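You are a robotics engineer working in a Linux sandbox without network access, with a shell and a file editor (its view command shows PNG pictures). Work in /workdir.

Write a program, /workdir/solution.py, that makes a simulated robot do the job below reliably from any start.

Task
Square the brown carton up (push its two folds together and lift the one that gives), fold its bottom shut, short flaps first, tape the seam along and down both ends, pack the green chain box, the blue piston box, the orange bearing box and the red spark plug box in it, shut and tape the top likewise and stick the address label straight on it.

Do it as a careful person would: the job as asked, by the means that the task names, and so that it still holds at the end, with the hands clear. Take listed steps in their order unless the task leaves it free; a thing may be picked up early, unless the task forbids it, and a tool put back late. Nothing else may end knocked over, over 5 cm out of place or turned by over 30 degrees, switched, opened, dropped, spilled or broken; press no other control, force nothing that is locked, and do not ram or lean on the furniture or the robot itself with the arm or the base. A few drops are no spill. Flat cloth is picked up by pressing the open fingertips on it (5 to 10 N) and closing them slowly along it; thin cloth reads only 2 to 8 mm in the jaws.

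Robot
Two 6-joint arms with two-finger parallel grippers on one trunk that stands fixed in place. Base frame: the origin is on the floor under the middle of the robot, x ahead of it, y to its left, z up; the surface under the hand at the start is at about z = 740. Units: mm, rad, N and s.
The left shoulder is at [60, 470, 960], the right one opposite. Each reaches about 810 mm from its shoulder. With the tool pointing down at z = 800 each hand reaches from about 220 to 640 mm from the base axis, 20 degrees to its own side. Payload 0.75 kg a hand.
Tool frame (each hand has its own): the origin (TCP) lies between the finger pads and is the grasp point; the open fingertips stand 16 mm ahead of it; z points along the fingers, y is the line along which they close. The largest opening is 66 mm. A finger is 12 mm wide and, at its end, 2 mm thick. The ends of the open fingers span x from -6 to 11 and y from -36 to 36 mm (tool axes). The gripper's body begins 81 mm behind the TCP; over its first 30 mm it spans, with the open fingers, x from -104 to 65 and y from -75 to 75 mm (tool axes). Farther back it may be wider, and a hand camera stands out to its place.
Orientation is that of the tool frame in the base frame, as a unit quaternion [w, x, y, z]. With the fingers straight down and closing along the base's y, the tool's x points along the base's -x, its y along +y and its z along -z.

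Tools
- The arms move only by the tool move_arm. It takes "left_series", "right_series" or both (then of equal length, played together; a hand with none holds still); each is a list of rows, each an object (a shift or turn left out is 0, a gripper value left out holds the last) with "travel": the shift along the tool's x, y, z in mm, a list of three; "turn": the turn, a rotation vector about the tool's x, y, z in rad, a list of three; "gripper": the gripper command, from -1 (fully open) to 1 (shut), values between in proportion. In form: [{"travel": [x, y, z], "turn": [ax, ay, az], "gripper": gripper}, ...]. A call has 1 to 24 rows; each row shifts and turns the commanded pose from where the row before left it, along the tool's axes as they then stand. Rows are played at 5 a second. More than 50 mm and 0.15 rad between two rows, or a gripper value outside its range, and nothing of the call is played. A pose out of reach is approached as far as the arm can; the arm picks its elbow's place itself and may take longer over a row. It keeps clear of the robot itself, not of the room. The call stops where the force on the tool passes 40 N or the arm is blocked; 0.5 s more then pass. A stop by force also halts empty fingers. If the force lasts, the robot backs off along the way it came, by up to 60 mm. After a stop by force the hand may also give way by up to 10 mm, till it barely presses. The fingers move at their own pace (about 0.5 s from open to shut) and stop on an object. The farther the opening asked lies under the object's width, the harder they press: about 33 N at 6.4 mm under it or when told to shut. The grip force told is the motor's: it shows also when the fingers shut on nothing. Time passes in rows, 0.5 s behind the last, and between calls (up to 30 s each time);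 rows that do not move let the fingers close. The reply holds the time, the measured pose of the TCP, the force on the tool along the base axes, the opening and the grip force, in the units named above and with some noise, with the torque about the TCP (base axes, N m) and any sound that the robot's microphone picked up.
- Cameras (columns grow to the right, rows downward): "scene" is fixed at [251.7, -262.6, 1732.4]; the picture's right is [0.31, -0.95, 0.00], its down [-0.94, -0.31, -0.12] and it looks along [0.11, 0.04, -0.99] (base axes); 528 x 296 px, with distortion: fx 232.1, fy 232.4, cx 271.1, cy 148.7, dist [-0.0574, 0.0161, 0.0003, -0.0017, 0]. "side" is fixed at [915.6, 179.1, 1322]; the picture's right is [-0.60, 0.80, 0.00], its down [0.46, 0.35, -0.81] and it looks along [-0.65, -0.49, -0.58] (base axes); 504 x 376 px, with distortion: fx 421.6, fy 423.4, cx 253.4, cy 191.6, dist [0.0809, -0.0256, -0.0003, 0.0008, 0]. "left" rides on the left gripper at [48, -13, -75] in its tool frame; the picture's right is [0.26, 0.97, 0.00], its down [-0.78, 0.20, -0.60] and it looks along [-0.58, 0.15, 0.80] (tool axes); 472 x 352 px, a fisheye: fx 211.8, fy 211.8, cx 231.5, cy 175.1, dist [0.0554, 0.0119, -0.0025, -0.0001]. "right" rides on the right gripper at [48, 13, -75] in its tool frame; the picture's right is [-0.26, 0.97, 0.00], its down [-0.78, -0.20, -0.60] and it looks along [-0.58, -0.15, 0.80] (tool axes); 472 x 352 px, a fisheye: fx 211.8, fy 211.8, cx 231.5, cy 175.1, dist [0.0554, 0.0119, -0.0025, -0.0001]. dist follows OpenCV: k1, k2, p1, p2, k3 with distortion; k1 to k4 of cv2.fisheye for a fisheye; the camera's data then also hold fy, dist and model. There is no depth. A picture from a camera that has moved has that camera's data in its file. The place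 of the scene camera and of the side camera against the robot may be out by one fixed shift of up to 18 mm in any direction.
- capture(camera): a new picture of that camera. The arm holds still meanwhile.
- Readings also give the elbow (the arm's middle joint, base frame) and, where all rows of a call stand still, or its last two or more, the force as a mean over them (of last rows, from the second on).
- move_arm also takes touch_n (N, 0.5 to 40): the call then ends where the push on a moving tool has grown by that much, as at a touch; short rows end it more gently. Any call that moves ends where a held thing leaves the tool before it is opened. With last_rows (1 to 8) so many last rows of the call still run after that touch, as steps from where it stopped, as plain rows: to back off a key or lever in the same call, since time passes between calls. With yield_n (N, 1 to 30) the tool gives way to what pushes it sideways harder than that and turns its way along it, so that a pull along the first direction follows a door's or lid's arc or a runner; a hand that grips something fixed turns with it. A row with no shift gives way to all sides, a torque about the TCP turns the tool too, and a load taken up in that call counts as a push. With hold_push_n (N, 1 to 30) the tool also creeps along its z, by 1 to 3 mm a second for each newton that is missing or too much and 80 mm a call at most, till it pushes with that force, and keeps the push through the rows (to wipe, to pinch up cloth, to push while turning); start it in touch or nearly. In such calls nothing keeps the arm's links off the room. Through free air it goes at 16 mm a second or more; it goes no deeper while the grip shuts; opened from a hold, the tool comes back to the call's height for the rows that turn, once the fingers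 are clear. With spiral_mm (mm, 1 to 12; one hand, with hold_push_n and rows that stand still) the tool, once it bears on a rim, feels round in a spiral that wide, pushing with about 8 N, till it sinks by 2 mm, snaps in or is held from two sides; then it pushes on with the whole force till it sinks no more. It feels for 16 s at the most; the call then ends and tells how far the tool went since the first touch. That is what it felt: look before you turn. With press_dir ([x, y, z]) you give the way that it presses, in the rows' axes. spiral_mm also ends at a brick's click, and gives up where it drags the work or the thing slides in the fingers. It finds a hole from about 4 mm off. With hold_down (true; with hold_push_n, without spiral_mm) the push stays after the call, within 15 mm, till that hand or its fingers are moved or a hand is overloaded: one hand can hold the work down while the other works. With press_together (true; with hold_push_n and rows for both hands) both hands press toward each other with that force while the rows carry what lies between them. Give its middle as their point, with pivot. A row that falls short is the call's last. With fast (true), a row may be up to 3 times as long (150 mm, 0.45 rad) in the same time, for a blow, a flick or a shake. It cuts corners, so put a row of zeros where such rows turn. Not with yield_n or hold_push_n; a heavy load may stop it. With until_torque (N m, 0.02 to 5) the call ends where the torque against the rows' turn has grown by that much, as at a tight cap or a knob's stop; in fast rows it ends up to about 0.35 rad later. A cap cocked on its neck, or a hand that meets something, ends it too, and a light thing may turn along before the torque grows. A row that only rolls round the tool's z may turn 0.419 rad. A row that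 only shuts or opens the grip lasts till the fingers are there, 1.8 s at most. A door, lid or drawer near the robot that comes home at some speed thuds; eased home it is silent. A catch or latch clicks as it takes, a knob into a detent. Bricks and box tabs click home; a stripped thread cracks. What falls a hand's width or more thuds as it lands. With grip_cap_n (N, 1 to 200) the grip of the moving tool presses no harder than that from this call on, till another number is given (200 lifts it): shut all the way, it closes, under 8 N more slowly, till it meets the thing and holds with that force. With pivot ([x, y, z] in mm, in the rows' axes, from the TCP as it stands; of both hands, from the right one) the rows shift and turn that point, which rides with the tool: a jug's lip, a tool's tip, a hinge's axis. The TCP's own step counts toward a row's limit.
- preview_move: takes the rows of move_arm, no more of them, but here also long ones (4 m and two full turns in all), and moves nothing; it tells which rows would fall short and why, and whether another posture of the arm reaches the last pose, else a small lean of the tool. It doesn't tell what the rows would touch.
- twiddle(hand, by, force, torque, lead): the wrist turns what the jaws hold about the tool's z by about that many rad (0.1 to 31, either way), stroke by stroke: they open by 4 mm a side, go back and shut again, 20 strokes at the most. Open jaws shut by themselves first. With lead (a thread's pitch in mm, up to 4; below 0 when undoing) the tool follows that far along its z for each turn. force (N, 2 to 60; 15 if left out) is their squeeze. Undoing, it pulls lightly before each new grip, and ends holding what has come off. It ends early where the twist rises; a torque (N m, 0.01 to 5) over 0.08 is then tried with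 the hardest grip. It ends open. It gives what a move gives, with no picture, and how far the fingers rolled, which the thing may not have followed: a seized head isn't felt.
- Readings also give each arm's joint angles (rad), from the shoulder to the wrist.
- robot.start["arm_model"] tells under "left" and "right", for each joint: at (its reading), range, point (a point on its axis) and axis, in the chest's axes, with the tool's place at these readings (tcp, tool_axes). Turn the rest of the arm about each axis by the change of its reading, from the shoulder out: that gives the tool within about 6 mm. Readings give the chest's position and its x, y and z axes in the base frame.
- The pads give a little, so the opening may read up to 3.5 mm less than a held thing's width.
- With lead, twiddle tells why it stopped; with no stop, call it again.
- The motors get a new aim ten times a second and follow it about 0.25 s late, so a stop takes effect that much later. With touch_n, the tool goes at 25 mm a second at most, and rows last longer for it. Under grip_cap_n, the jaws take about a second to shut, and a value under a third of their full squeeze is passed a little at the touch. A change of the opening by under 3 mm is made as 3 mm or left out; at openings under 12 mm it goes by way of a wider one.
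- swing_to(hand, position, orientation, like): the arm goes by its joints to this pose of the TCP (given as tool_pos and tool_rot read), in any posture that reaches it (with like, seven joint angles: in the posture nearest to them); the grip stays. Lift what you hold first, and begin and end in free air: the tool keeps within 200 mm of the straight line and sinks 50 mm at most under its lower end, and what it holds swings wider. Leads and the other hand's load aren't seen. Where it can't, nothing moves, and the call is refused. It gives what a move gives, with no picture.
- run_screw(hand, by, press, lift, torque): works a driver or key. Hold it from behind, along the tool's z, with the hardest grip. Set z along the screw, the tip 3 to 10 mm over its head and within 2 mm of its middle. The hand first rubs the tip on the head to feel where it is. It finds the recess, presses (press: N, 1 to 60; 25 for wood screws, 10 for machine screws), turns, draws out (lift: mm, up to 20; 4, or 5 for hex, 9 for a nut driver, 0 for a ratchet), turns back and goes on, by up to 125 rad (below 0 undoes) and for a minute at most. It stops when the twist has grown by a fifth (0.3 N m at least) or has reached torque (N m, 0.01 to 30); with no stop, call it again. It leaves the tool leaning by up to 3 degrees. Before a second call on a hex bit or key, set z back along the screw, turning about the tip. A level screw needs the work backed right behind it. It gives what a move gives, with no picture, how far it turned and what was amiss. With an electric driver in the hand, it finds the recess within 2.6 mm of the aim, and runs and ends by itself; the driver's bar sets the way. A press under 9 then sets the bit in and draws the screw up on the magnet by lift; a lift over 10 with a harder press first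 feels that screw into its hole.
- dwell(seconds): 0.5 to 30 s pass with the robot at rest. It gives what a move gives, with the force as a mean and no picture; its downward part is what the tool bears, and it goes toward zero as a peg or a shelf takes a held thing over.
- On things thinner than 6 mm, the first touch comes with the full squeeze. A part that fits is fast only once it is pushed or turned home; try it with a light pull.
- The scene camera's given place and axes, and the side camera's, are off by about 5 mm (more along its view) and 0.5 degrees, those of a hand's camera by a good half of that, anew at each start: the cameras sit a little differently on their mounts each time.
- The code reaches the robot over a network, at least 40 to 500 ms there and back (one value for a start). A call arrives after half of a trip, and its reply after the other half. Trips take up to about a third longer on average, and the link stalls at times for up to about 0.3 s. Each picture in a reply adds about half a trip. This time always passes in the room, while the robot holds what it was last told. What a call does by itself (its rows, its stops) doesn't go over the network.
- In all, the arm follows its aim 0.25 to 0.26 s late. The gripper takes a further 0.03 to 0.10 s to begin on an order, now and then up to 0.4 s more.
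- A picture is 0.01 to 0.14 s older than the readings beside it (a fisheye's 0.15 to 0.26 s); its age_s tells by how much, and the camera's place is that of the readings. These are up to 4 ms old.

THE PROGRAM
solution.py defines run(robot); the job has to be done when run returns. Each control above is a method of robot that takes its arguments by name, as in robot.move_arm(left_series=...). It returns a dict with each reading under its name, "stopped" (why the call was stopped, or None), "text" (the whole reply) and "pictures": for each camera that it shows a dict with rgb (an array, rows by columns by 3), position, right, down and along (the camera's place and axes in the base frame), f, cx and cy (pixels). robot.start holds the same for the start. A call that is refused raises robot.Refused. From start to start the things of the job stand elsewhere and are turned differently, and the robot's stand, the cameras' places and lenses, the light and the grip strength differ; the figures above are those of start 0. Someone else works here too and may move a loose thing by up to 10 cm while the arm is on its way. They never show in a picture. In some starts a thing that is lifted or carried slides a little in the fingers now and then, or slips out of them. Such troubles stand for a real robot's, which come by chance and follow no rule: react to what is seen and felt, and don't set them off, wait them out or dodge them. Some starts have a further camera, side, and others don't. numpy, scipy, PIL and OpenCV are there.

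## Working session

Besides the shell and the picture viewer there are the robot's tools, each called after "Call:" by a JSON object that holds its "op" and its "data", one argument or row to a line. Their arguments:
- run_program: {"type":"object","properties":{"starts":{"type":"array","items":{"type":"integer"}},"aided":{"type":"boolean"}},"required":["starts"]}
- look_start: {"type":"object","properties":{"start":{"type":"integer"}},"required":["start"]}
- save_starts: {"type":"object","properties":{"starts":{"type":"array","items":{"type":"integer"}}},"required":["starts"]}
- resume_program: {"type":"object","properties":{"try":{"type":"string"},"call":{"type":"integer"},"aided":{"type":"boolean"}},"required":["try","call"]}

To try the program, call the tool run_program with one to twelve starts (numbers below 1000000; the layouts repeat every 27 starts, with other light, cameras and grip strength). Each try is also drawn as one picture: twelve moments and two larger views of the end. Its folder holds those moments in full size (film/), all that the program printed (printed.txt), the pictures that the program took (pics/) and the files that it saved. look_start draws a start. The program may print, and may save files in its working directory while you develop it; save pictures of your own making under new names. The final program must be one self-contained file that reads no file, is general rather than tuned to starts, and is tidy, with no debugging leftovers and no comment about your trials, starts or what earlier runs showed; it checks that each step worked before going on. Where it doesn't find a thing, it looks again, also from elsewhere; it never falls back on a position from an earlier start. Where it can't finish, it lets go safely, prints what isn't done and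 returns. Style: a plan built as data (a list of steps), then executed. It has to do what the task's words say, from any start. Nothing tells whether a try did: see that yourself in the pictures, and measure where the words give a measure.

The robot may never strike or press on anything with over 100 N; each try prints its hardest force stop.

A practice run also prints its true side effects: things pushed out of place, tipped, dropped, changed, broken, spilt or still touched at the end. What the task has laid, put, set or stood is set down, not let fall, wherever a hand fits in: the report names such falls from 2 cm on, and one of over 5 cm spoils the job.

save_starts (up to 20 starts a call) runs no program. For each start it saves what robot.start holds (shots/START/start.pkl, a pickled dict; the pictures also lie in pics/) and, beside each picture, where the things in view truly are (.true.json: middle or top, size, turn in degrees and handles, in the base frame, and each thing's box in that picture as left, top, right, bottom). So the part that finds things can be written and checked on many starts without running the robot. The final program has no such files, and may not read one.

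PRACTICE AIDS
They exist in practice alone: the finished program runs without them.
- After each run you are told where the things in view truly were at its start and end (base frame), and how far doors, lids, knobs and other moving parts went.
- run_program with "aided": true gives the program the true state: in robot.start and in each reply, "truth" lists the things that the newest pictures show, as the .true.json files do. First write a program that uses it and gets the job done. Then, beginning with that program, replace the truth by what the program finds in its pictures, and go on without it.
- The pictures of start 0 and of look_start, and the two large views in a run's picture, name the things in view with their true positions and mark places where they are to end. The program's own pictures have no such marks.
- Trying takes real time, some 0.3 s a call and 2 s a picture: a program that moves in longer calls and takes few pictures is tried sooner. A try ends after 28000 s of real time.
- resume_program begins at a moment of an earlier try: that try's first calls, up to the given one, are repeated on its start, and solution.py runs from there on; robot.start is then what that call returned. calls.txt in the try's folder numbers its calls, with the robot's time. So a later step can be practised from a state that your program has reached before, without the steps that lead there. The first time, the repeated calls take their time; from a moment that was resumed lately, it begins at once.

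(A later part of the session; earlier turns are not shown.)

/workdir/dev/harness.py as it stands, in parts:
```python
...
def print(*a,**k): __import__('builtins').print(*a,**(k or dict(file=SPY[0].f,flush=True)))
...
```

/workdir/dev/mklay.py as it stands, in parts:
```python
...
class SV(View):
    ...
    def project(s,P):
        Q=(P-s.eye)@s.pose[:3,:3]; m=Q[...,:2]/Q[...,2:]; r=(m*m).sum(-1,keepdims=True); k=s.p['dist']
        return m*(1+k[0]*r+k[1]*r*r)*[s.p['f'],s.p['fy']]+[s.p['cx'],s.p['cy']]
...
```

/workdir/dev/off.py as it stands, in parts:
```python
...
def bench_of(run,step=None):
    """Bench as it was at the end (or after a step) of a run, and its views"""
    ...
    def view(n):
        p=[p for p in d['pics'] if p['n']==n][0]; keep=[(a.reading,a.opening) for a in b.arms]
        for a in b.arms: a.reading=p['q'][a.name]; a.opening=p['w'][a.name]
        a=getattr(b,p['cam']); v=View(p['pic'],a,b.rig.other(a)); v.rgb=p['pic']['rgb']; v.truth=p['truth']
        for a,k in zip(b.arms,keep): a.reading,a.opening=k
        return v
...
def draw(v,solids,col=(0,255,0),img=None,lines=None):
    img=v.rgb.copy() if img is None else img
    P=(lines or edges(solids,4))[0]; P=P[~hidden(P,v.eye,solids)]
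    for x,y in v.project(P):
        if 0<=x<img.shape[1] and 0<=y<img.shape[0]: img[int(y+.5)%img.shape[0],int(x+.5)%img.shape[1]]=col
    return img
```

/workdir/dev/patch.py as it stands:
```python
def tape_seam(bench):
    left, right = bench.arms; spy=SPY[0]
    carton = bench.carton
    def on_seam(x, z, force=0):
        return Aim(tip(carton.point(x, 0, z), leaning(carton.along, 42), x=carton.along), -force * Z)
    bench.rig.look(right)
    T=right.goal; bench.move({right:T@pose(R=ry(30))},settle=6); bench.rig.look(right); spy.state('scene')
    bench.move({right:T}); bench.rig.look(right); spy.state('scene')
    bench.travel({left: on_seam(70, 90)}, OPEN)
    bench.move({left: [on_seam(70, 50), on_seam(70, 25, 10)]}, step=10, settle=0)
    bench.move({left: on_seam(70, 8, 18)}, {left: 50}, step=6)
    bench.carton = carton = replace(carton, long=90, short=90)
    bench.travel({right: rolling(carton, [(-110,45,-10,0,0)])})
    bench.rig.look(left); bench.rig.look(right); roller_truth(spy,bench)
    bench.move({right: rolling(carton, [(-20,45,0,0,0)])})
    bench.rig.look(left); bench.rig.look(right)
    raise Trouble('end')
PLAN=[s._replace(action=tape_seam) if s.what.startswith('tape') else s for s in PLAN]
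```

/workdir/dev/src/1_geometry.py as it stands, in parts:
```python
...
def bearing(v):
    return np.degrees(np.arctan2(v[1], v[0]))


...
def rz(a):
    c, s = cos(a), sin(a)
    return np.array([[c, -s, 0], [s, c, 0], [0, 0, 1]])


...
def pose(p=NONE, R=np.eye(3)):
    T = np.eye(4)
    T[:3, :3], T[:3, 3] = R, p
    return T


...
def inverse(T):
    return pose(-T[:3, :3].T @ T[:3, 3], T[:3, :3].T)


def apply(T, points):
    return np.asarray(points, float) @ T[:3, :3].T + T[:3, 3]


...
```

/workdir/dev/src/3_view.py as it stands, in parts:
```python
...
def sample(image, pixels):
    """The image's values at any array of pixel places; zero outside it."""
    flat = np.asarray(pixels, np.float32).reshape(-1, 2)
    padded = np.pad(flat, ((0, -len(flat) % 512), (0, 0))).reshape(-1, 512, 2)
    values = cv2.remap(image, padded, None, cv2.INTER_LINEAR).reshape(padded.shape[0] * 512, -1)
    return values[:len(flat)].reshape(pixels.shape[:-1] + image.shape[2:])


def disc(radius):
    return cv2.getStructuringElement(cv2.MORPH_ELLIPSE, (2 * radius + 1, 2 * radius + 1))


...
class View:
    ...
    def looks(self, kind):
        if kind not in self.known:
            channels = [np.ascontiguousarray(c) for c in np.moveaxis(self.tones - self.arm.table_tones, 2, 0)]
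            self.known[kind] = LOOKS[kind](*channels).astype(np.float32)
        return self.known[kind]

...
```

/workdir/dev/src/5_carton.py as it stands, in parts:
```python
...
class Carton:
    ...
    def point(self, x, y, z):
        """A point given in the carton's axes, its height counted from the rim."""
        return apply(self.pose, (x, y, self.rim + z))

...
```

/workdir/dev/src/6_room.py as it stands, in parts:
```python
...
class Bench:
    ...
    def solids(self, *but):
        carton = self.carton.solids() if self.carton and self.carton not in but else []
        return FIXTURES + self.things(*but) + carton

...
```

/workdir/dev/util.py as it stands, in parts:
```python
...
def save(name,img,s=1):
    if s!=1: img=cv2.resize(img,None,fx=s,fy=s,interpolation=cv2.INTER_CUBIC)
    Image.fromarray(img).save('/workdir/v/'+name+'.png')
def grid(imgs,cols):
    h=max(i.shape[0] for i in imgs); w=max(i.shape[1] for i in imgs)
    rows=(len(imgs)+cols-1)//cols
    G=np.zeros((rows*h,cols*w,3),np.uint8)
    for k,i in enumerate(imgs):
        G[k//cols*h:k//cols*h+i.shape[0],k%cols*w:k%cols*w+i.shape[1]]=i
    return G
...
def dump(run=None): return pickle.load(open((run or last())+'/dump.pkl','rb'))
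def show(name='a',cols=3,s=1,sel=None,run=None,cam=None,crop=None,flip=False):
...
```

```bash
cd /workdir; sed -n 331,660p dev/src/7_*.py
```

```text
# ---------------------------------------------------------------- steps: folding flaps

# A stroke is a list of legs. A leg's rows give: the flap's angle, the fingertips' distance from the hinge and
# from the flap's outer face, the tilts of the left and the right hand, and the force on the flap.
SPREADING = [[(0, 100, -40, 42, 20, 0)],
             [(0, 50, -36, 40, 20, 0), (-20, 52, -18, 38, 20, -3), (-40, 52, -8, 32, 20, -5),
              (-60, 52, -4, 30, 20, -7), (-78, 52, -2, 30, 20, -7)],
             [(-60, 52, -4, 30, 20, 0), (-40, 52, -8, 32, 20, 0), (-20, 55, -22, 38, 20, 0), (0, 100, -20, 42, 20, 0)]]
TUCKING = [[(0, 100, 30, 30, 5, 0)],
           [(0, 56, 30, 30, 20, 0), (0, 56, 10, 30, 28, 0), (25, 56, 8, 30, 28, 4), (50, 54, 6, 25, 22, 4),
            (75, 50, 4, 20, 12, 6), (100, 46, 2, 15, 4, 6), (120, 46, 2, 12, 0, 6), (140, 48, 2, 10, 0, 6),
            (158, 48, 2, 8, 0, 6)],
           [(140, 48, 6, 10, 0, 0), (120, 46, 6, 12, 0, 0), (100, 46, 6, 15, 0, 0), (75, 50, 8, 20, 0, 0),
            (20, 110, 0, 25, -5, 0)]]
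SHUTTING = [[(-45, 110, 5, 42, 30, 0)],
            [(-62, 85, 5, 40, 30, 0), (-62, 70, 0, 40, 30, 0), (-30, 56, 10, 40, 30, 3), (0, 56, 8, 40, 30, 3),
             (25, 56, 8, 40, 30, 6), (50, 56, 6, 40, 30, 6), (70, 56, 4, 40, 30, 9), (90, 54, 3, 40, 30, 9)],
            [(60, 50, 8, 40, 30, 0), (30, 56, 25, 40, 30, 0), (0, 100, 25, 40, 30, 0)]]


def stroke(bench, legs, long):
    """Folds two opposite flaps at once, one with each hand, so that their forces cancel."""
    hinges = bench.carton.hinges()[0 if long else 1::2]

    def aim(arm, hinge, angle, reach, gap, left_tilt, right_tilt, force):
        flap, tilt = hinge @ pose(R=rx(-angle)), left_tilt if arm is bench.left else right_tilt
        toward = rz(32 if long and arm is bench.left else 0) @ -hinge[:3, 1]
        sideways = bench.carton.across * (0.55 * ramp(angle, 110, 40) if arm is bench.right and not long else 0)
        poses = (tip(apply(flap, (0, -gap, reach)), leaning(toward, tilt + more) - sideways, x=-toward)
                 for more in (0, 3, 6, 10, 15, 20))
        return Aim(best(poses, lambda T: ease(arm, T, FIXTURES), 8, "fold the flaps"), force * flap[:3, 1])

    def ways(leg):
        return {arm: [aim(arm, hinge, *row) for row in leg] for arm, hinge in zip(bench.arms, hinges)}
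    bench.travel(ways(legs[0]), 0)
    bench.move(ways(legs[1]), step=11)
    misses = [norm(arm.miss) for arm in bench.arms]
    bench.move(ways(legs[2]), step=16, settle=0)
    return max(misses)


def spread_long_flaps(bench):
    stroke(bench, SPREADING, long=True)
    bench.locate(bench.carton.varied(long=(-5, -25, -40, -48, -56)))
    require(bench.carton.long < -20, "the long flaps did not stay open")


def fold_short_flaps(bench):
    stroke(bench, TUCKING, long=False)
    bench.locate(replace(bench.carton, shear=88).varied(short=(20, 60, 80, 90, 100)))
    require(bench.carton.short > 70, "the short flaps did not stay down")


def fold_long_flaps(bench):
    stroke(bench, SHUTTING, long=True)
    bench.locate(replace(bench.carton, shear=90).varied(long=(10, 35, 45, 52, 60)))
    require(bench.carton.long > 30, "the long flaps did not fold over")


# ---------------------------------------------------------------- steps: taping

GUN_GRASP = pose((-52, -18, 29), axes(-Z, x=X))
GUN_HANGING = pose((-65.4, -20.3, 25.3), ry(-57) @ axes(-Z, x=X))  # the tool, once the handle rests on the palm
ROLLER = np.array([141.5, -50.5, 29])

# The roller's course: its place along the seam and over the rim, the gun's slope, and the push along and upward.
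FAR_END = [[(-150, 10, 10, 0, 0)], [(-135, -32, -12, 0, 0), (-116, -32, -12, 0, 0), (-93, -20, -12, 8, 2)],
           [(-93, 0, -12, 8, 3)], [(-93, 20, -12, 8, 3)], [(-108, 40, -12, 1, 3), (-96, 42, -10, 0, 0)],
           [(-96, 20, -10, 0, -7)], [(-40, 18, 0, 3, -7), (30, 18, 0, 3, -7)]]
SEAM = [(60, 18, 25, 0, -7), (72, 18, 50, 0, -7), (80, 18, 72, 0, -7)]
NEAR_END = [[(112, 18, 74, 0, -6)], [(131, 14, 76, 0, 0), (131, 3, 76, 0, 0)], [(118, 3, 76, 0, 0), (104, 14, 76, -7, 0)],
            [(104, -12, 76, -7, 0)]]
CUTTING = [[(112, -16, 55, -4, 0), (116, -24, 35, -4, 0), (130, -30, 25, 0, 0)],
           [(170, -20, 25, 0, 0), (185, 70, 20, 0, 0)]]


def take_gun(bench):
    arm, gun = bench.right, bench.gun

    def room(grasp):
        return ease(arm, [back(gun.pose @ grasp, distance) for distance in (280, 130, 0)], FIXTURES, OPEN)
    grasps = [GUN_GRASP @ pose(R=rz(twist)) for twist in (0, -4, 4, -8, 8, -12, 12)]
    grasp = approach(bench, arm, gun, lambda: best(grasps, room, 7, "take the tape gun"), 130)
    T = gun.pose @ grasp
    bench.move({arm: [back(T, 50), T]}, step=14)
    gun.pose = T @ inverse(GUN_GRASP)
    bench.grip({arm: 0})
    require(17 < arm.width < 26, "the hand did not get the tape gun")
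    held = inverse(GUN_HANGING)
    bench.held[arm] = gun
    arm.load = Load(filling(gun.solids(held)), 3.5, apply(held, (20, -5, 29)), apply(held, ROLLER))
    bench.slide({arm: 280 * Z}, step=15, settle=3)
    require(17 < arm.width < 26, "the tape gun slipped out of the hand")


def rolling(carton, rows):
    """The right hand's aims for rows of the roller's course."""
    aims = []
    for x, z, slope, along, upward in rows:
        handle = Z * cos(slope) + carton.along * sin(slope)
        R = axes(carton.across, x=-handle)
        aims.append(Aim(pose(carton.point(x, -8, z) - R @ ROLLER, R) @ GUN_HANGING, along * carton.along + upward * Z))
    return aims


def tape_seam(bench):
    """Runs the tape up the far end, along the seam and down the near end, while the left hand holds the carton."""
    left, right = bench.arms
    carton = bench.carton

    def on_seam(x, z, force=0):
        return Aim(tip(carton.point(x, 0, z), leaning(carton.along, 42), x=-carton.along), -force * Z)

    def aside(y, z, force=0):
        toward = rz(25) @ -carton.across
        return Aim(tip(carton.point(-30, y, z), leaning(toward, 50), x=-toward), -force * Z)
    bench.travel({left: on_seam(70, 90)}, OPEN)
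    bench.move({left: [on_seam(70, 50), on_seam(70, 25, 10)]}, step=10, settle=0)
    bench.move({left: on_seam(70, 8, 18)}, {left: 50}, step=6)
    require(left.miss[2] < 12, "the long flaps did not go down")
    bench.carton = carton = replace(carton, long=90, short=90)
    bench.travel({right: rolling(carton, FAR_END[0])})
    bench.rig.sounds.clear()
    for leg in FAR_END[1:]:
        bench.move({right: rolling(carton, leg)}, step=8)
    require("rip" in bench.rig.sounds, "the tape did not take")
    bench.move({left: on_seam(85, 35)}, step=10, settle=0)
    bench.slide({left: 20 * carton.along - 120 * carton.across}, grips={left: 0}, step=25, settle=0)
    bench.travel({left: aside(-100, 56)}, 0)
    bench.move({left: [aside(-50, 30), aside(-50, 6), aside(-50, 6, 15)]})
    bench.move({right: rolling(carton, SEAM)}, step=8)
    for leg in NEAR_END:
        bench.move({right: rolling(carton, leg)}, step=8)
    bench.rig.sounds.clear()
    for leg in CUTTING:
        bench.move({right: rolling(carton, leg)}, step=12)
    bench.move({left: aside(-85, 60)}, step=15, settle=0)
    bench.rest(left)


def return_gun(bench):
    arm, gun = bench.right, bench.gun

    def lowering(k):
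        return shift(gun.pose @ about((140, 0, 0), ry(35 * (1 - k))) @ between(GUN_HANGING, GUN_GRASP, k), 3 * k * Z)
    bench.travel({arm: shift(lowering(0), 110 * Z)})
    bench.move({arm: lowering(0)}, step=15)
    arm.load = Load()
    bench.move({arm: [lowering(k) for k in (0.25, 0.5, 0.75, 1)]})
    release(bench, arm, OPEN)
    bench.slide({arm: 130 * Z}, step=22)
    home = gun.pose
    bench.confirm(gun, [bench.rig.look(arm)])
    far, turn = apart(home, gun.pose)
    require(far < 35 and turn < 0.35, "the tape gun does not lie where it was")


def inspect_tape(bench):
    """Looks at the carton from both ends, and measures how the tape lies."""
    carton = bench.carton
    views = [view for arm, end in ((bench.right, -1), (bench.left, 1))
             for view in bench.observe(carton.point(end * 100, 0, 0), [arm], 150, bearing(end * carton.along))]
    bench.carton = carton = likeliest(views, [carton], 25, 8)[0]
    print(tape_cover(views, carton))


def tape_cover(views, carton):
    sides = np.arange(-40, 41, 2)
    out = []
    for course in ([(-104, z) for z in range(0, -80, -4)], [(x, 6) for x in range(-96, 97, 12)], [(104, z) for z in range(0, -80, -4)]):
        grid = np.array([[carton.point(x, y, z) for y in sides] for x, z in course])
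        seeing = [v for v in views if not hidden(grid[2, 20:21], v.eye, carton.solids())[0]]
        tape = from_above(seeing, ["orange"], grid)["orange"] > 0.5 if seeing else np.zeros(grid.shape[:2], bool)
        out.append(' '.join('%d:%d' % (sides[r].min(), sides[r].max()) if r.any() else '-' for r in tape))
    return '\n'.join(out)


# ---------------------------------------------------------------- steps: turning over, packing and labelling

def turn_over(bench):
    """Clamps the carton between a fingertip and two, lifts it and rolls it upright about the clamp."""
    left, right = bench.arms
    bench.locate([bench.carton], 25, 8)
    start = shift(bench.carton.pose, 106 * Z)
    high, end = shift(bench.station, 185 * Z) @ pose(R=rz(20)), shift(bench.station, 68 * Z)

    def roller(frame, roll, lead, gap=0):
        Q, slope = ry(-roll - lead), 30 * cos(roll)
        return frame @ tip((0, 74 + gap, 0), Q @ (-Y * cos(slope) - Z * sin(slope)), y=Q @ X)

    def room(lead):
        stages = [(start, 0), *[(high, roll) for roll in range(0, 181, 30)], (end, 180)]
        return ease(right, [roller(frame, roll, lead) for frame, roll in stages], FIXTURES, 60)
    lead = best((10, 18, 26), room, what="turn the carton over")

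    def hands(frame, roll, force=0, gap=0):
        across, toward = frame[:3, 1], heading(90)
        pivot = tip(apply(frame, (0, -74 - gap, 0)), leaning(toward, 55), x=toward)
        return Aim(pivot, force * across), Aim(roller(frame, roll, lead, gap), -force * across)

    def go(*stages, **manner):
        bench.move(dict(zip(bench.arms, map(list, zip(*[hands(*stage) for stage in stages])))), **manner)

    def clamped():
        span = apply(right.at, 16 * Z) - apply(left.at, 16 * Z)
        return abs(norm(span) - 148) < 14
    first = hands(shift(start, 15 * Z), 0, gap=45)
    left.opening = 0
    bench.travel({left: first[0]}, 0)
    bench.travel({right: first[1]}, 60)
    go((start, 0, 0, 20), (start, 0), (start, 0, 10), step=10, settle=2)
    go((shift(start, 60 * Z), 0, 10), (high, 0, 10), step=10)
    require(clamped(), "the hands did not get the carton between them")
    go(*[(high, roll, 10) for roll in range(15, 181, 15)], step=10)
    require(clamped(), "the carton slipped out from between the hands")
    go((shift(end, 50 * Z), 180, 10), (end, 180, 10), step=10)
    go((end, 180, 0), (shift(end, 10 * Z), 180, 0, 40), step=12, settle=0)
    bench.locate(Carton(bench.station, rim=ON_BOTTOM).varied(shear=(86, 90, 94)), 25, 8)


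def push_carton(bench, offset):
    """Pushes the open carton, from inside, to stand at an offset from the station."""
    arm = bench.right
    for _ in range(3):
        carton, target = bench.carton, shift(bench.station, offset)
        if norm(carton.pose[:3, 3] - target[:3, 3]) < 14 and apart(carton.pose, target)[1] < 0.12:
            return
        side = np.sign((target[:3, 3] - carton.pose[:3, 3]) @ carton.across)

        def course(sense):
            def hand(T, y, z):
                return T @ tip((0, side * y, z), leaning(-side * Y, 6), x=sense * Y)
            return [hand(carton.pose, 57, 175), hand(carton.pose, 57, 78), hand(carton.pose, 66, 78),
                    hand(target, 66, 78), hand(target, 57, 78), hand(target, 57, 175)]
        way = best([course(side), course(-side)], lambda way: ease(arm, way, bench.solids(carton), OPEN))
        bench.travel({arm: way[0]}, OPEN)
        bench.move({arm: way[1:3]}, step=14, settle=0)
        bench.move({arm: way[3:5]}, step=9)
        bench.move({arm: way[5]}, step=20, settle=0)
        bench.locate([replace(carton, pose=target)], 25, 8)
    raise Trouble("the carton did not go where it was pushed")


def pack(bench, name, turns, x, offset, floor):
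    """Sets a box into the carton, its middle at x, with the tool's x axis at one of these turns."""
    arm, box = bench.right, bench.boxes[name]

    def taking(T):
        options = list(holds(box, 0, offset))
        rates = [room_to_take(bench, arm, box, T @ hold) for hold in options]
        near = [abs(wrap(bearing((T @ hold)[:3, 0]) - bearing(arm.shoulder - T[:3, 3]))) for hold in options]
        return max(zip(rates, options, near), key=lambda option: min(option[0], 12) - option[2] / 100)[:2]

    def hold():
        room, grasp = taking(box.pose)
        require(room > 0, "the %s has come to lie out of reach" % name)
        return grasp

    def handy(T):
        column = np.vstack([filling(box.solids(shift(T, rise * Z)), 14) for rise in (50, 90, 130)])
        return min(taking(T)[0], gaps(column, bench.carton.solids()).min() - 6)
    if handy(box.pose) < 8:
        relay(bench, box, bench.station[:3, 3] + 60 * Y, lambda T: handy(T) > 14)
    height = pick(bench, arm, box, hold)[2, 3]
    carton = bench.carton
    options = [carton.pose @ pose((x, 0, floor + height + 3) - offset * heading(turn), axes(-Z, x=heading(turn)))
               for turn in turns]
    T = min((T for T in options if arm.solve(T) is not None), key=lambda T: np.abs(arm.solve(T) - arm.aim).sum())
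    above = pose((*T[:2, 3], TABLE + 185 + height), T[:3, :3])
    bench.travel({arm: above})
    bench.move({arm: T})
    require(abs(arm.width - width_of(box)) < 5, "the %s slipped out of the hand" % name)
    require(arm.miss[2] < 10, "the %s did not go down into its place" % name)
    release(bench, arm, width_of(box) + 10)
    bench.loose.remove(box)
    bench.move({arm: shift(above, -15 * Z)}, step=16, settle=0)


def stick_label(bench):
    """Draws the label off its feeder with the left hand and lays it on the carton, where the right presses it on."""
    left, right = bench.arms
    label = bench.label
    bench.locate([bench.carton], 25, 8)
    carton = bench.carton

    def laying(grasp, x, z):
        turned = carton.pose[:3, :3] @ rz(180) @ ry(-10) @ grasp[:3, :3]
        return pose(carton.point(x, 0, z), turned)

    def dab(x, z, force=0):
        return Aim(tip(carton.point(x, 0, z), leaning(-carton.along, 15), x=carton.along), -force * Z)

    def room(grasp):
        T = label.pose @ grasp
        return min(ease(left, [back(T, 90), T], bench.solids(label), 24),
                   ease(left, [laying(grasp, 50, 80), laying(grasp, 50, 12)], bench.solids(carton), 0))
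    grasps = [pose((-52, 0, 77), rz(swing) @ axes(X * cos(30) - Z * sin(30), y=sense * Z))
              for swing in (0, -15, 15, -30) for sense in (1, -1)]
    grasp = approach(bench, left, label, lambda: best(grasps, room, what="take the label"), 90)
    T, inward = label.pose @ grasp, label.pose[:3, 0]
    bench.move({left: shift(T, 3 * Z - 50 * inward)}, {left: 24}, step=15)
    bench.move({left: T}, step=10)
    bench.grip({left: 0})
    bench.move({left: [shift(T, 15 * Z - 30 * inward), shift(T, 75 * Z - 90 * inward), shift(T, 150 * Z - 90 * inward)]},
               step=8)
    bench.travel({left: laying(grasp, 50, 86)})
    bench.move({left: laying(grasp, 50, 12)}, step=8)
    bench.travel({right: dab(-35, 56)}, 45)
    bench.move({right: [dab(-35, 6), dab(-35, 6, 8)]}, step=10, settle=3)
    bench.grip({left: 12})
    bench.move({left: laying(grasp, 90, 18)}, step=6, settle=0)
    bench.slide({left: 40 * carton.along + 80 * Z}, step=20, settle=0)
    bench.rest(left)
    for x in (-50, -15, 10, 30, 48):
        bench.move({right: [shift(right.goal, 14 * Z), dab(x, 20), dab(x, 6, 8)]}, step=10, settle=2)
    bench.slide({right: 60 * Z}, step=20, settle=0)


def clear_hands(bench):
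    bench.rest(*bench.arms)
```

```bash
cd /workdir; cat dev/util.py dev/off.py; ls runs | tail -8; cat runs/061*/log.txt | tail -30; cat dev/dry2.py
```

```text
import pickle, json, numpy as np, cv2
from PIL import Image
def load(n): return pickle.load(open(f'/workdir/shots/{n}/start.pkl','rb'))
def truth(n):
    import glob
    d={}
    for f in glob.glob(f'/workdir/shots/{n}/pics/*.true.json'):
        for t in json.load(open(f))['things']: d.setdefault(t['name'],t)
    return d
def save(name,img,s=1):
    if s!=1: img=cv2.resize(img,None,fx=s,fy=s,interpolation=cv2.INTER_CUBIC)
    Image.fromarray(img).save('/workdir/v/'+name+'.png')
def grid(imgs,cols):
    h=max(i.shape[0] for i in imgs); w=max(i.shape[1] for i in imgs)
    rows=(len(imgs)+cols-1)//cols
    G=np.zeros((rows*h,cols*w,3),np.uint8)
    for k,i in enumerate(imgs):
        G[k//cols*h:k//cols*h+i.shape[0],k%cols*w:k%cols*w+i.shape[1]]=i
    return G
import glob,sys
def last(): return sorted(glob.glob('/workdir/runs/*'))[-1]
def dump(run=None): return pickle.load(open((run or last())+'/dump.pkl','rb'))
def show(name='a',cols=3,s=1,sel=None,run=None,cam=None,crop=None,flip=False):
    P=dump(run)['pics']; idx=[i for i in (range(len(P)) if sel is None else sel) if cam is None or P[i]['cam'] in cam]
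    ims=[]
    for i in idx:
        im=P[i]['pic']['rgb'].copy()
        if flip and P[i]['cam'] in ('left','right'): im=im[::-1,::-1].copy()
        if crop: im=im[crop[1]:crop[3],crop[0]:crop[2]].copy()
        if s!=1: im=cv2.resize(im,None,fx=s,fy=s,interpolation=cv2.INTER_CUBIC if s>1 else cv2.INTER_AREA)
        cv2.putText(im,'%d %s'%(i,P[i]['name']),(3,14),0,0.5,(255,255,0),1); ims.append(im)
    save(name,grid(ims,cols))
"""offline helpers: rebuild views from a dump"""
import glob,sys,time,util
exec(''.join(open(f).read() for f in sorted(glob.glob('/workdir/dev/src/*.py'))))
np.set_printoptions(suppress=True,precision=1,linewidth=200)
def replay(run,sel=None):
    d=util.dump(run); A={h:Arm(h,d['start']) for h in ('left','right')}; V=[]; tr=util.truth(int(run.split('start')[1])%27)
    for p in d['pics']:
        if p['cam'] in A and (sel is None or len(V)<sel):
            tr.update(p['truth'])
            for h in A: A[h].reading=p['q'][h]
            V.append(View(p['pic'],A[p['cam']],A['left' if p['cam']=='right' else 'right']))
            V[-1].rgb=p['pic']['rgb']
    return list(A.values()),V,tr
def composite(V,z,step=1.5,x=(150,850),y=(-700,450)):
    g=level_grid(x,y,z,step); S=0;W=1e-6
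    for v in V:
        px=v.project(g); w=v.shows(px)*(300/norm(g-v.pose[:3,3]))**6; S=S+sample(v.rgb.astype(np.float32),px)*w[...,None]; W=W+w
    return (S/W[...,None]).astype(np.uint8)[::-1,::-1].copy()
import re
def bench_of(run,step=None):
    """Bench as it was at the end (or after a step) of a run, and its views"""
    import pickle
    H=open('/workdir/dev/harness.py').read(); exec(H[H.index('def _enc'):H.index('def key_of')],globals())
    run=run if run.startswith('/') else '/workdir/runs/'+run
    d=util.dump(run)
    class R: start=d['start']; Refused=Exception
    b=Bench(R); st=d['state']
    if step: st=[s for s in pickle.load(open(run+'/snaps.pkl','rb'))['snaps'] if step in s['done']][0]['state']
    restore(b,st); b.d=d
    def view(n):
        p=[p for p in d['pics'] if p['n']==n][0]; keep=[(a.reading,a.opening) for a in b.arms]
        for a in b.arms: a.reading=p['q'][a.name]; a.opening=p['w'][a.name]
        a=getattr(b,p['cam']); v=View(p['pic'],a,b.rig.other(a)); v.rgb=p['pic']['rgb']; v.truth=p['truth']
        for a,k in zip(b.arms,keep): a.reading,a.opening=k
        return v
    b.view=view
    return b
def draw(v,solids,col=(0,255,0),img=None,lines=None):
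    img=v.rgb.copy() if img is None else img
    P=(lines or edges(solids,4))[0]; P=P[~hidden(P,v.eye,solids)]
    for x,y in v.project(P):
        if 0<=x<img.shape[1] and 0<=y<img.shape[0]: img[int(y+.5)%img.shape[0],int(x+.5)%img.shape[1]]=col
    return img
054_start19
055_start19
056_start19
057_start19
058_start19
059_start19
060_start19
061_start19
resumed /workdir/runs/055_start19/keys.pkl take the tape gun for the bottom 0.0000
== tape the bottom seam (0 min)
#116 284s R [ 394 -486 1030] e[ 0 -2 -5] w21.9
      roller true [-376  201   71] model [-363  199   43] aim [-364  198   50] twist [ 0 -7 -1] carton [ 5 -2] 0
   T#119 pic3 BB:46 BW:92 FB:46 LB:88 LT:-1 LW:88 RB:88 RW:88 | carton [355, -161, 861] y-36.0 t90 | inside [398, -103, 906] y-36.0 tNone | gun [445, -458, 1031] y10.0 t21
#120 288s R [ 385 -487 1028] e[-1 -2 -5] w21.9
      roller true [-331  241  -18] model [-313  249  -37] aim [-316  249  -31] twist [ 1 -6  0] carton [ 5 -2] 0
   T#123 pic6 BB:46 BW:92 FB:46 LB:88 LT:-1 LW:88 RB:88 RW:88 | carton [355, -161, 861] y-36.0 t90 | inside [398, -103, 906] y-36.0 tNone | gun [428, -459, 1001] y11.0 t51
#124 295s L [345 -65 997] e[ 1  0 -1] w66.0
#125 297s L [345 -66 933] e[ 2 -1  0] p[  0   0 -10] w65.7
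#126 299s L [342 -70 921] e[-1 -4  5] p[  0   0 -18] w49.2
#127 305s R [ 500 -370 1086] e[-1 -3 -3] w21.9
#128 311s R [ 551 -224 1130] e[ 1 -5 -3] w21.9
#129 313s R [ 553 -200 1137] e[ 2 -5 -1] w21.9
      roller true [-110   19   48] model [-112   -5   44] aim [-110   -8   45] twist [ 1 -7  0] carton [4 2] 0
#133 318s R [ 455 -122 1141] e[ 4 -1 -6] w21.9
      roller true [-19   5  38] model [-21  -7  40] aim [-20  -8  45] twist [ 1 -3  0] carton [4 2] 0
!! TROUBLE Trouble('end') []
   T#137 pic13 BB:90 BT:-1 BW:92 FB:90 LB:90 LT:-1 LW:87 RB:90 | carton [353, -165, 861] y-36.0 t90 | inside [395, -106, 906] y-36.0 tNone | gun [455, -146, 1086] y-135.0 t86
"""kinematic dry run of the whole plan on the 27 layouts"""
import glob,sys,time,util,traceback,pickle
for f in sorted(glob.glob('/workdir/dev/src/*.py')): exec(compile(open(f).read(),f,'exec'))
np.set_printoptions(suppress=True,precision=1,linewidth=200)
LAY=pickle.load(open('/workdir/dev/lay.pkl','rb'))
class R: pass
S={}
def send(self,tracks,grips):
    b=S['b']; S['rows']+=len(next(iter(tracks.values())))-1+4
    n=len(next(iter(tracks.values())))
    for i in range(1,n):
        B={a:a.balls(tracks[a][i][0] if a in tracks else a.aim) for a in self.arms}
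        c=clearance(*B.values())
        if c<S['arms'][0]: S['arms']=(c,S['step'])
        for a in tracks:
            nl=len(a.load.balls); body=B[a][TIPS:len(B[a])-nl]
            g=gaps(body,FIXTURES+b.things(b.flat)).min()
            if g<S['room'][0]: S['room']=(g,S['step'],a.name)
            r=REACH-norm(back(a.forward(tracks[a][i][0]),HAND)[:3,3]-a.shoulder); r=min(r,150*a.slack(tracks[a][i][0]),150*a.slack(tracks[a][i][3]))
            S['res'][S['step']+a.name[0]]=min(r,S['res'].get(S['step']+a.name[0],99))
    for a,t in tracks.items():
        a.aim,a.sense,a.push,a.order,a.command=t[-1]; a.reading=a.aim.copy()
        if a in grips:
            a.width=grips[a]
            if grips[a]==0:
                a.width=22 if 'gun' in S['step'] else 2.5
                for x in b.boxes.values():
                    if x in b.loose and norm(x.place-a.at[:3,3])<45: a.width=width_of(x)
    self.sounds.append('rip')
Rig.send=send; Rig.look=lambda s,a:None; Arm.learn=lambda s:None
Thing.find=lambda s,*a,**k:True
likeliest=lambda v,c,r,t:(c[len(c)//2],1)
settle_flat=lambda v,T:T
def survey(b):
    b.sweep(); L=S['L']
    for t in b.loose+[b.leaflet]: t.pose=L[t.name]
    b.edge=L['edge']; x=max(385,b.edge+100); b.station=on_table(x,-110+0.3*(x-385),150)
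    g=level_grid((max(b.edge+40,230),620),(-340,360),TABLE,20); b.spots=g[g[...,1]<max(190,b.label.place[1]+70)]
    if len(sys.argv)>2: b.station=eval(sys.argv[2])
_relay=relay
def relay(b,box,*a):
    p=box.place; _relay(b,box,*a); S['notes'].append('%s:%s>%s'%(S['step'][:4],box.name[0],box.place[:2].round().astype(int)))
def one(n):
    r=R(); r.start=util.load(n); b=Bench(r); S.update(b=b,L=LAY[n],rows=0,arms=(99,''),room=(99,'',''),res={},notes=[]); t=time.time()
    for st in PLAN:
        S['step']=st.what; f=b.flat.pose
        try: (survey if st is PLAN[0] else st.action)(b,*st.arguments)
        except Trouble as e:
            S['notes'].append('FAIL %s: %s @%s'%(st.what,e,[x.line[:60] for x in traceback.extract_tb(e.__traceback__)][1:-1])); break
        if st.action is position_carton: S['notes'].append('flat %s %.0f>%s %.0f'%(f[:2,3].round(),bearing(f[:3,0]),b.flat.place[:2].round(),b.flat.turn))
    print(n,'e%d'%b.edge,'%ds/%.0fs'%(S['rows']/5,time.time()-t),'arms %.0f %s'%S['arms'],'| room %.0f %s %s'%S['room'],'|',{k:int(v) for k,v in S['res'].items() if v<8},*S['notes'],flush=True)
if __name__=='__main__':
    from multiprocessing import Pool
    Pool(2).map(one,eval(sys.argv[1]),1)
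```

```bash
cd /workdir; rm dev/patch.py; cd dev; python -c "
import util
P=util.dump()['pics']
print([(i,p['name'],p['cam']) for i,p in enumerate(P)])
idx=[i for i,p in enumerate(P) if p['n'] in (130,131,135,136)]
util.show('a',2,1.6,sel=idx)
"
```

```text
[(0, '#115', 'right'), (1, '#117', 'scene'), (2, '#118', 'right'), (3, '#119', 'scene'), (4, '#121', 'scene'), (5, '#122', 'right'), (6, '#123', 'scene'), (7, '#130', 'left'), (8, '#131', 'right'), (9, '#132', 'scene'), (10, '#134', 'scene'), (11, '#135', 'left'), (12, '#136', 'right'), (13, '#137', 'scene'), (14, '#138', 'side')]
```

View /workdir/v/a.png

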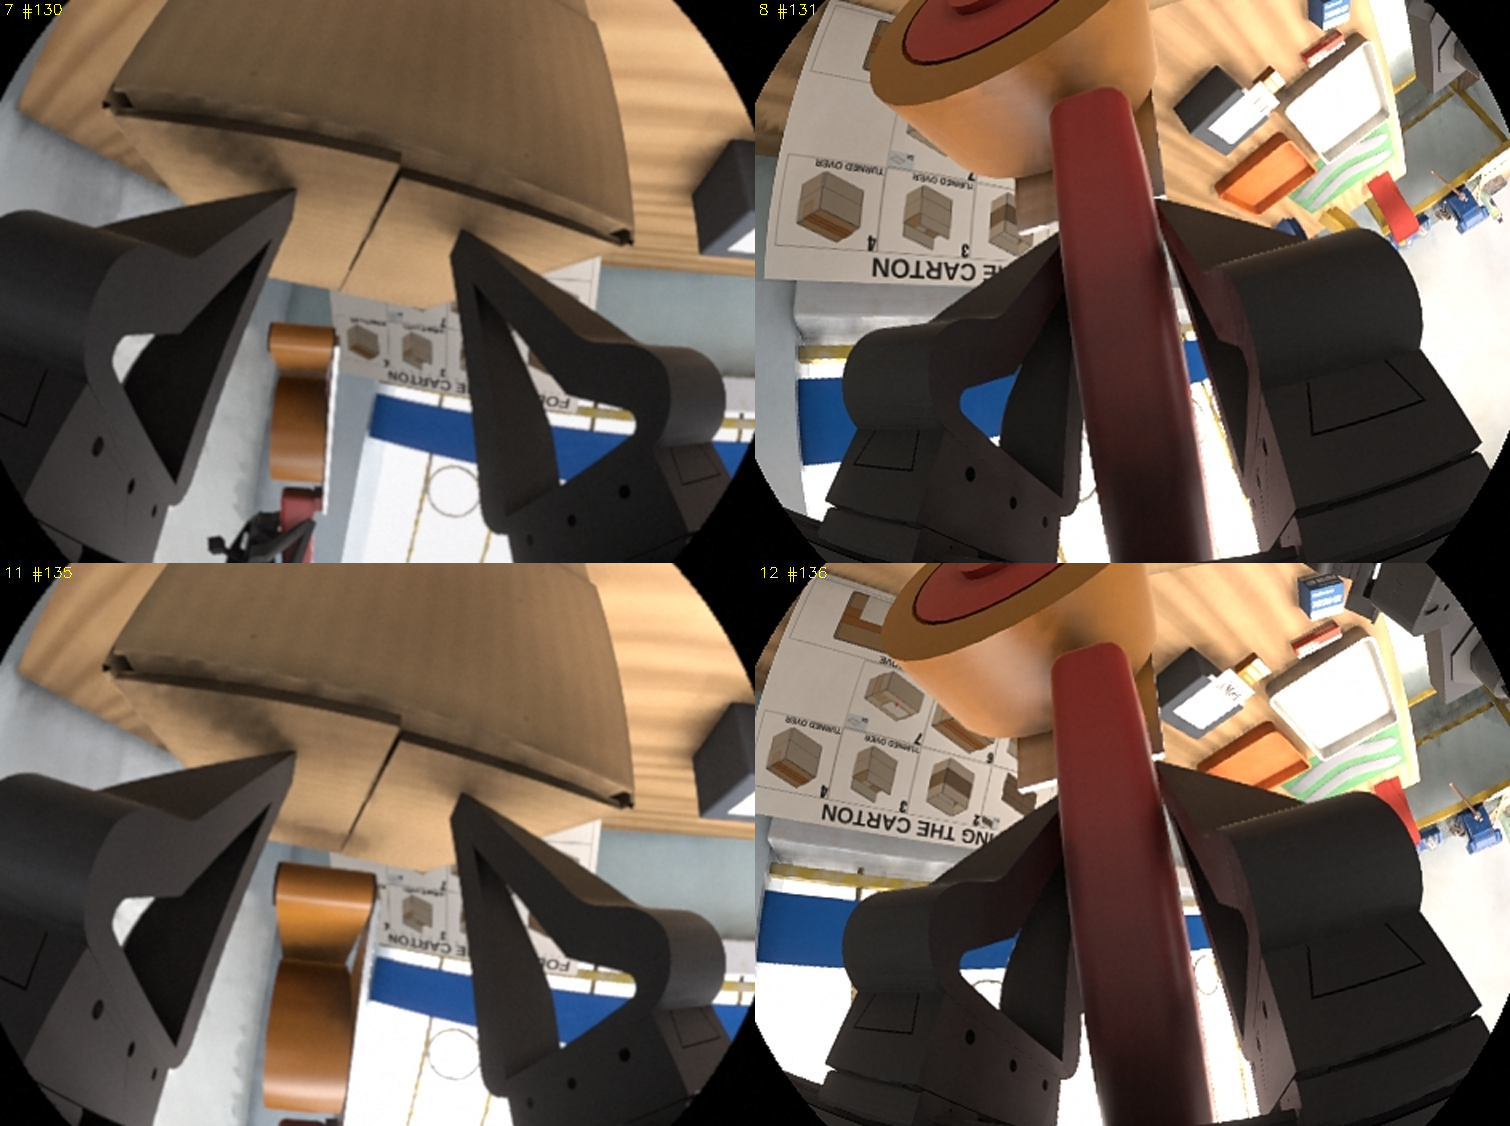

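```bash
cd /workdir; grep -v "^#" runs/059_start19/log.txt | head -70 | cut -c1-200; grep -n "heard" runs/059_start19/log.txt | head -20 | cut -c1-160
```

```text
resumed /workdir/runs/057_start19/keys.pkl take the tape gun for the top 0.0240
== tape the top seam (0 min)
      roller true [-114   11  -54] model [-95  -7 -42] aim [-98  -8 -34] twist [-1 -1  6] carton [ 3 -5] 4
      roller true [-113   11  -29] model [-93  -8 -16] aim [-98  -8 -10] twist [-1 -1  6] carton [ 3 -5] 4
      roller true [-114    4   -3] model [-93  -9  10] aim [-98  -8  16] twist [3 1 6] carton [ 3 -5] 4
      roller true [-92  15  28] model [-94  -5  34] aim [-95  -8  42] twist [ 0 -1  0] carton [ 3 -5] 4
      roller true [-85  11  17] model [-93  -9  21] aim [-95  -8  20] twist [ 0 -1 -1] carton [ 3 -5] 4
      roller true [-23  -5  17] model [-31 -11  22] aim [-40  -8  18] twist [ 5  0 -2] carton [ 3 -5] 4
      roller true [ 46 -10  17] model [ 39 -12  21] aim [30 -8 18] twist [ 4  0 -2] carton [ 3 -5] 4
      roller true [72  2 16] model [76 -6 18] aim [80 -8 18] twist [ 1 -1  1] carton [ 3 -5] 4
      roller true [98  0 16] model [104  -8  18] aim [108  -8  18] twist [ 1 -2  1] carton [ 3 -5] 4
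      roller true [124  -4   1] model [127  -9  11] aim [130  -8  14] twist [ 0 -1 -1] carton [ 3 -5] 4
      roller true [124  -2  -5] model [126  -8   5] aim [130  -8   6] twist [ 1 -2 -1] carton [ 3 -5] 4
      roller true [119   2 -31] model [112  -8  -2] aim [106  -8   6] twist [ 1 -2 -7] carton [ 3 -5] 4
      roller true [119  -1 -51] model [113 -10 -22] aim [106  -8 -24] twist [ 0 -2 -7] carton [ 3 -5] 4
      roller true [151  -5 -58] model [129  -6 -44] aim [130  -8 -40] twist [ 1 -1 -6] carton [ 3 -5] 4
      roller true [207  -8  50] model [185  -6  62] aim [185  -8  70] twist [ 1 -2 -6] carton [ 3 -5] 4
   T#363 pic15 BT:90 BW:91 FT:90 LT:90 RT:90 RW:88 | carton [353, -173, 792] y151.0 t90 | gun [224, -5, 1042] y-41.0 t89
   -> resume at 364
== put the tape gun back after the top (5 min)
   find tape gun False 1.04  
   find tape gun True 1.48 [ 457. -450.] 10 err [3.2 0.7] 1.4
   T#376 pic19 FT:90 LB:89 LT:90 LW:88 | carton [353, -173, 792] y151.0 t90 | gun [454, -451, 769] y9.0 t0
   -> resume at 377
== inspect the top tape (6 min)
   locate [ 389. -113.  740.] y151 shear 90 short 90 long 90 k0.49 0.2s err [ 0. -2.  2.] -0.3
   T#381 pic21 BT:90 BW:91 FT:90 LT:90 LW:88 RT:90 RW:88 | carton [353, -173, 792] y151.0 t90 | gun [454, -451, 769] y9.0 t0
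- - - - - - - - - -22:22 -24:22 -24:24 -24:24 -24:24 -24:24 -24:24 -24:24 -24:24 -24:24 -24:24
- - - - - 8:20 -20:22 -22:22 -22:22 -22:24 -22:24 -22:24 -22:24 -22:24 -22:24 -22:24 -22:26
-22:24 -22:24 -22:24 -22:24 -22:24 -22:24 -22:24 -22:24 -22:24 -22:24 -22:24 -22:24 -22:24 -22:26 -22:26 -22:24 -22:26 -22:26 -22:26 -22:24
   T#382 pic22 BT:90 BW:91 FT:90 LT:90 LW:88 RT:90 RW:88 | carton [353, -173, 792] y151.0 t90 | gun [454, -451, 769] y9.0 t0
   -> resume at 383
== stick the address label on (7 min)
   locate [ 387. -113.  740.] y151 shear 90 short 90 long 90 k0.45 0.2s err [-1. -3.  2.] -0.2
   T#386 pic24 BT:90 BW:91 FT:90 LT:90 LW:88 RB:89 RT:90 RW:88 | carton [353, -173, 792] y151.0 t90 | address [550, 220, 815] y-90.0 t0
   find address label True 1.68 [562. 206.] -2 err [ 12.1 -13.7] -1.7
   find address label True 1.79 [559. 209.] -1 err [  9.5 -11.1] -0.8
   T#410 pic27 BT:90 BW:91 FT:90 LT:90 LW:88 RT:90 RW:88 | carton [354, -174, 792] y151.0 t90 | address [392, -104, 845] y-122.0 t0
   -> resume at 411
== take the hands clear (9 min)
   T#413 pic28 BT:90 BW:91 FT:90 LT:90 LW:88 RT:90 RW:88 | carton [354, -174, 792] y151.0 t90
   -> resume at 414
10:#324 866s R [ 539 -188  980] e[-1  2 -9] p[-4  3  1] w23.4 heard: rip
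18:#332 877s R [ 532 -187 1045] e[ 0 -2  0] p[ 0  0 -6] w21.9 heard: snap, rip
20:#334 881s R [ 455 -133 1055] e[-3  4  3] p[-3  2 -6] w21.9 heard: rip, rip
22:#336 885s R [ 395  -94 1054] e[-4  5  3] p[-3  2 -6] w21.9 heard: rip, rip
30:#344 913s R [ 259   -7 1027] e[0 0 5] p[ 0  0 -5] w21.9 heard: rip
31:#345 918s R [190  39 945] e[ 4 -1 -1] p[ 0  0 -5] w21.9 heard: rip
33:#347 920s R [164  57 938] e[ 4  0 -2] p[ 0  0 -5] w21.9 heard: rip
39:#353 928s R [153  60 913] e[-7  2 -9] p[ 4 -3  0] w23.4 heard: rip
41:#355 930s R [154  61 896] e[-5  3  4] p[ 4 -3  0] w23.4 heard: rip, snap, rip
43:#357 935s R [244   2 983] e[ 0  0 -5] w23.1 heard: rip, snap
```

```bash
cd /workdir/dev; cat > t7.py <<'E'
from off import *
b=bench_of('061_start19'); carton=b.carton
def seam_in(view, carton):
    line = np.array([(x, 0, carton.rim + 6) for x in range(-70, 96, 5)])
    dark = cv2.morphologyEx(np.ascontiguousarray(view.tones[..., 2]), cv2.MORPH_BLACKHAT, disc(4))
    poses = [carton.pose @ pose(y * Y, rz(turn)) for y in np.arange(-16, 16.1, 0.5) for turn in np.arange(-9, 9.1, 0.5)]
    scores = np.minimum(sample(dark, view.project(np.array([apply(T, line) for T in poses]))),0.5).mean(1)
    return replace(carton, pose=poses[scores.argmax()]), scores.max()
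ims=[]
for n,(x,z) in ((130,(-112,44)),(135,(-21,40))):
    v=b.view(n); c,s=seam_in(v,carton); d=inverse(carton.pose)@c.pose
    print(d[:3,3],bearing(d[:3,0]),s, 'eye',apply(inverse(c.pose),v.eye)-c.rim*Z)
    ys=np.arange(-80,81); zs=np.arange(130,-30,-1)
    g=np.array([[c.point(x,y,zz) for y in ys] for zz in zs]); px=v.project(g)
    o=sample(v.looks('orange'),px); rgb=sample(v.rgb,px)
    im=np.hstack([rgb,np.dstack([o*255]*3).astype(np.uint8)]); im[130-z,::3]=(0,255,0); im[::3,80]=(0,255,0); im[130-6,::3]=(255,0,0)
    ims.append(cv2.resize(im,None,fx=2,fy=2))
    ims.append(draw(v,c.solids()))
    prof=o[(zs>z-5)&(zs<z+25)].mean(0); k=np.r_[-np.ones(12),np.ones(47),-np.ones(12)]/47
    sc=np.convolve(prof,k,'same'); print(ys[sc.argmax()],sc.max())
util.save('a',util.grid(ims,2))
E
python t7.py
```

```text
[0. 3. 0.] 0.4999999999999995 0.38585043 eye [161.   11.2  46.2]
22 0.7431100169493956
[0.  3.5 0. ] 0.4999999999999995 0.3872334 eye [161.   10.6  45.1]
7 0.7865315157167138
```

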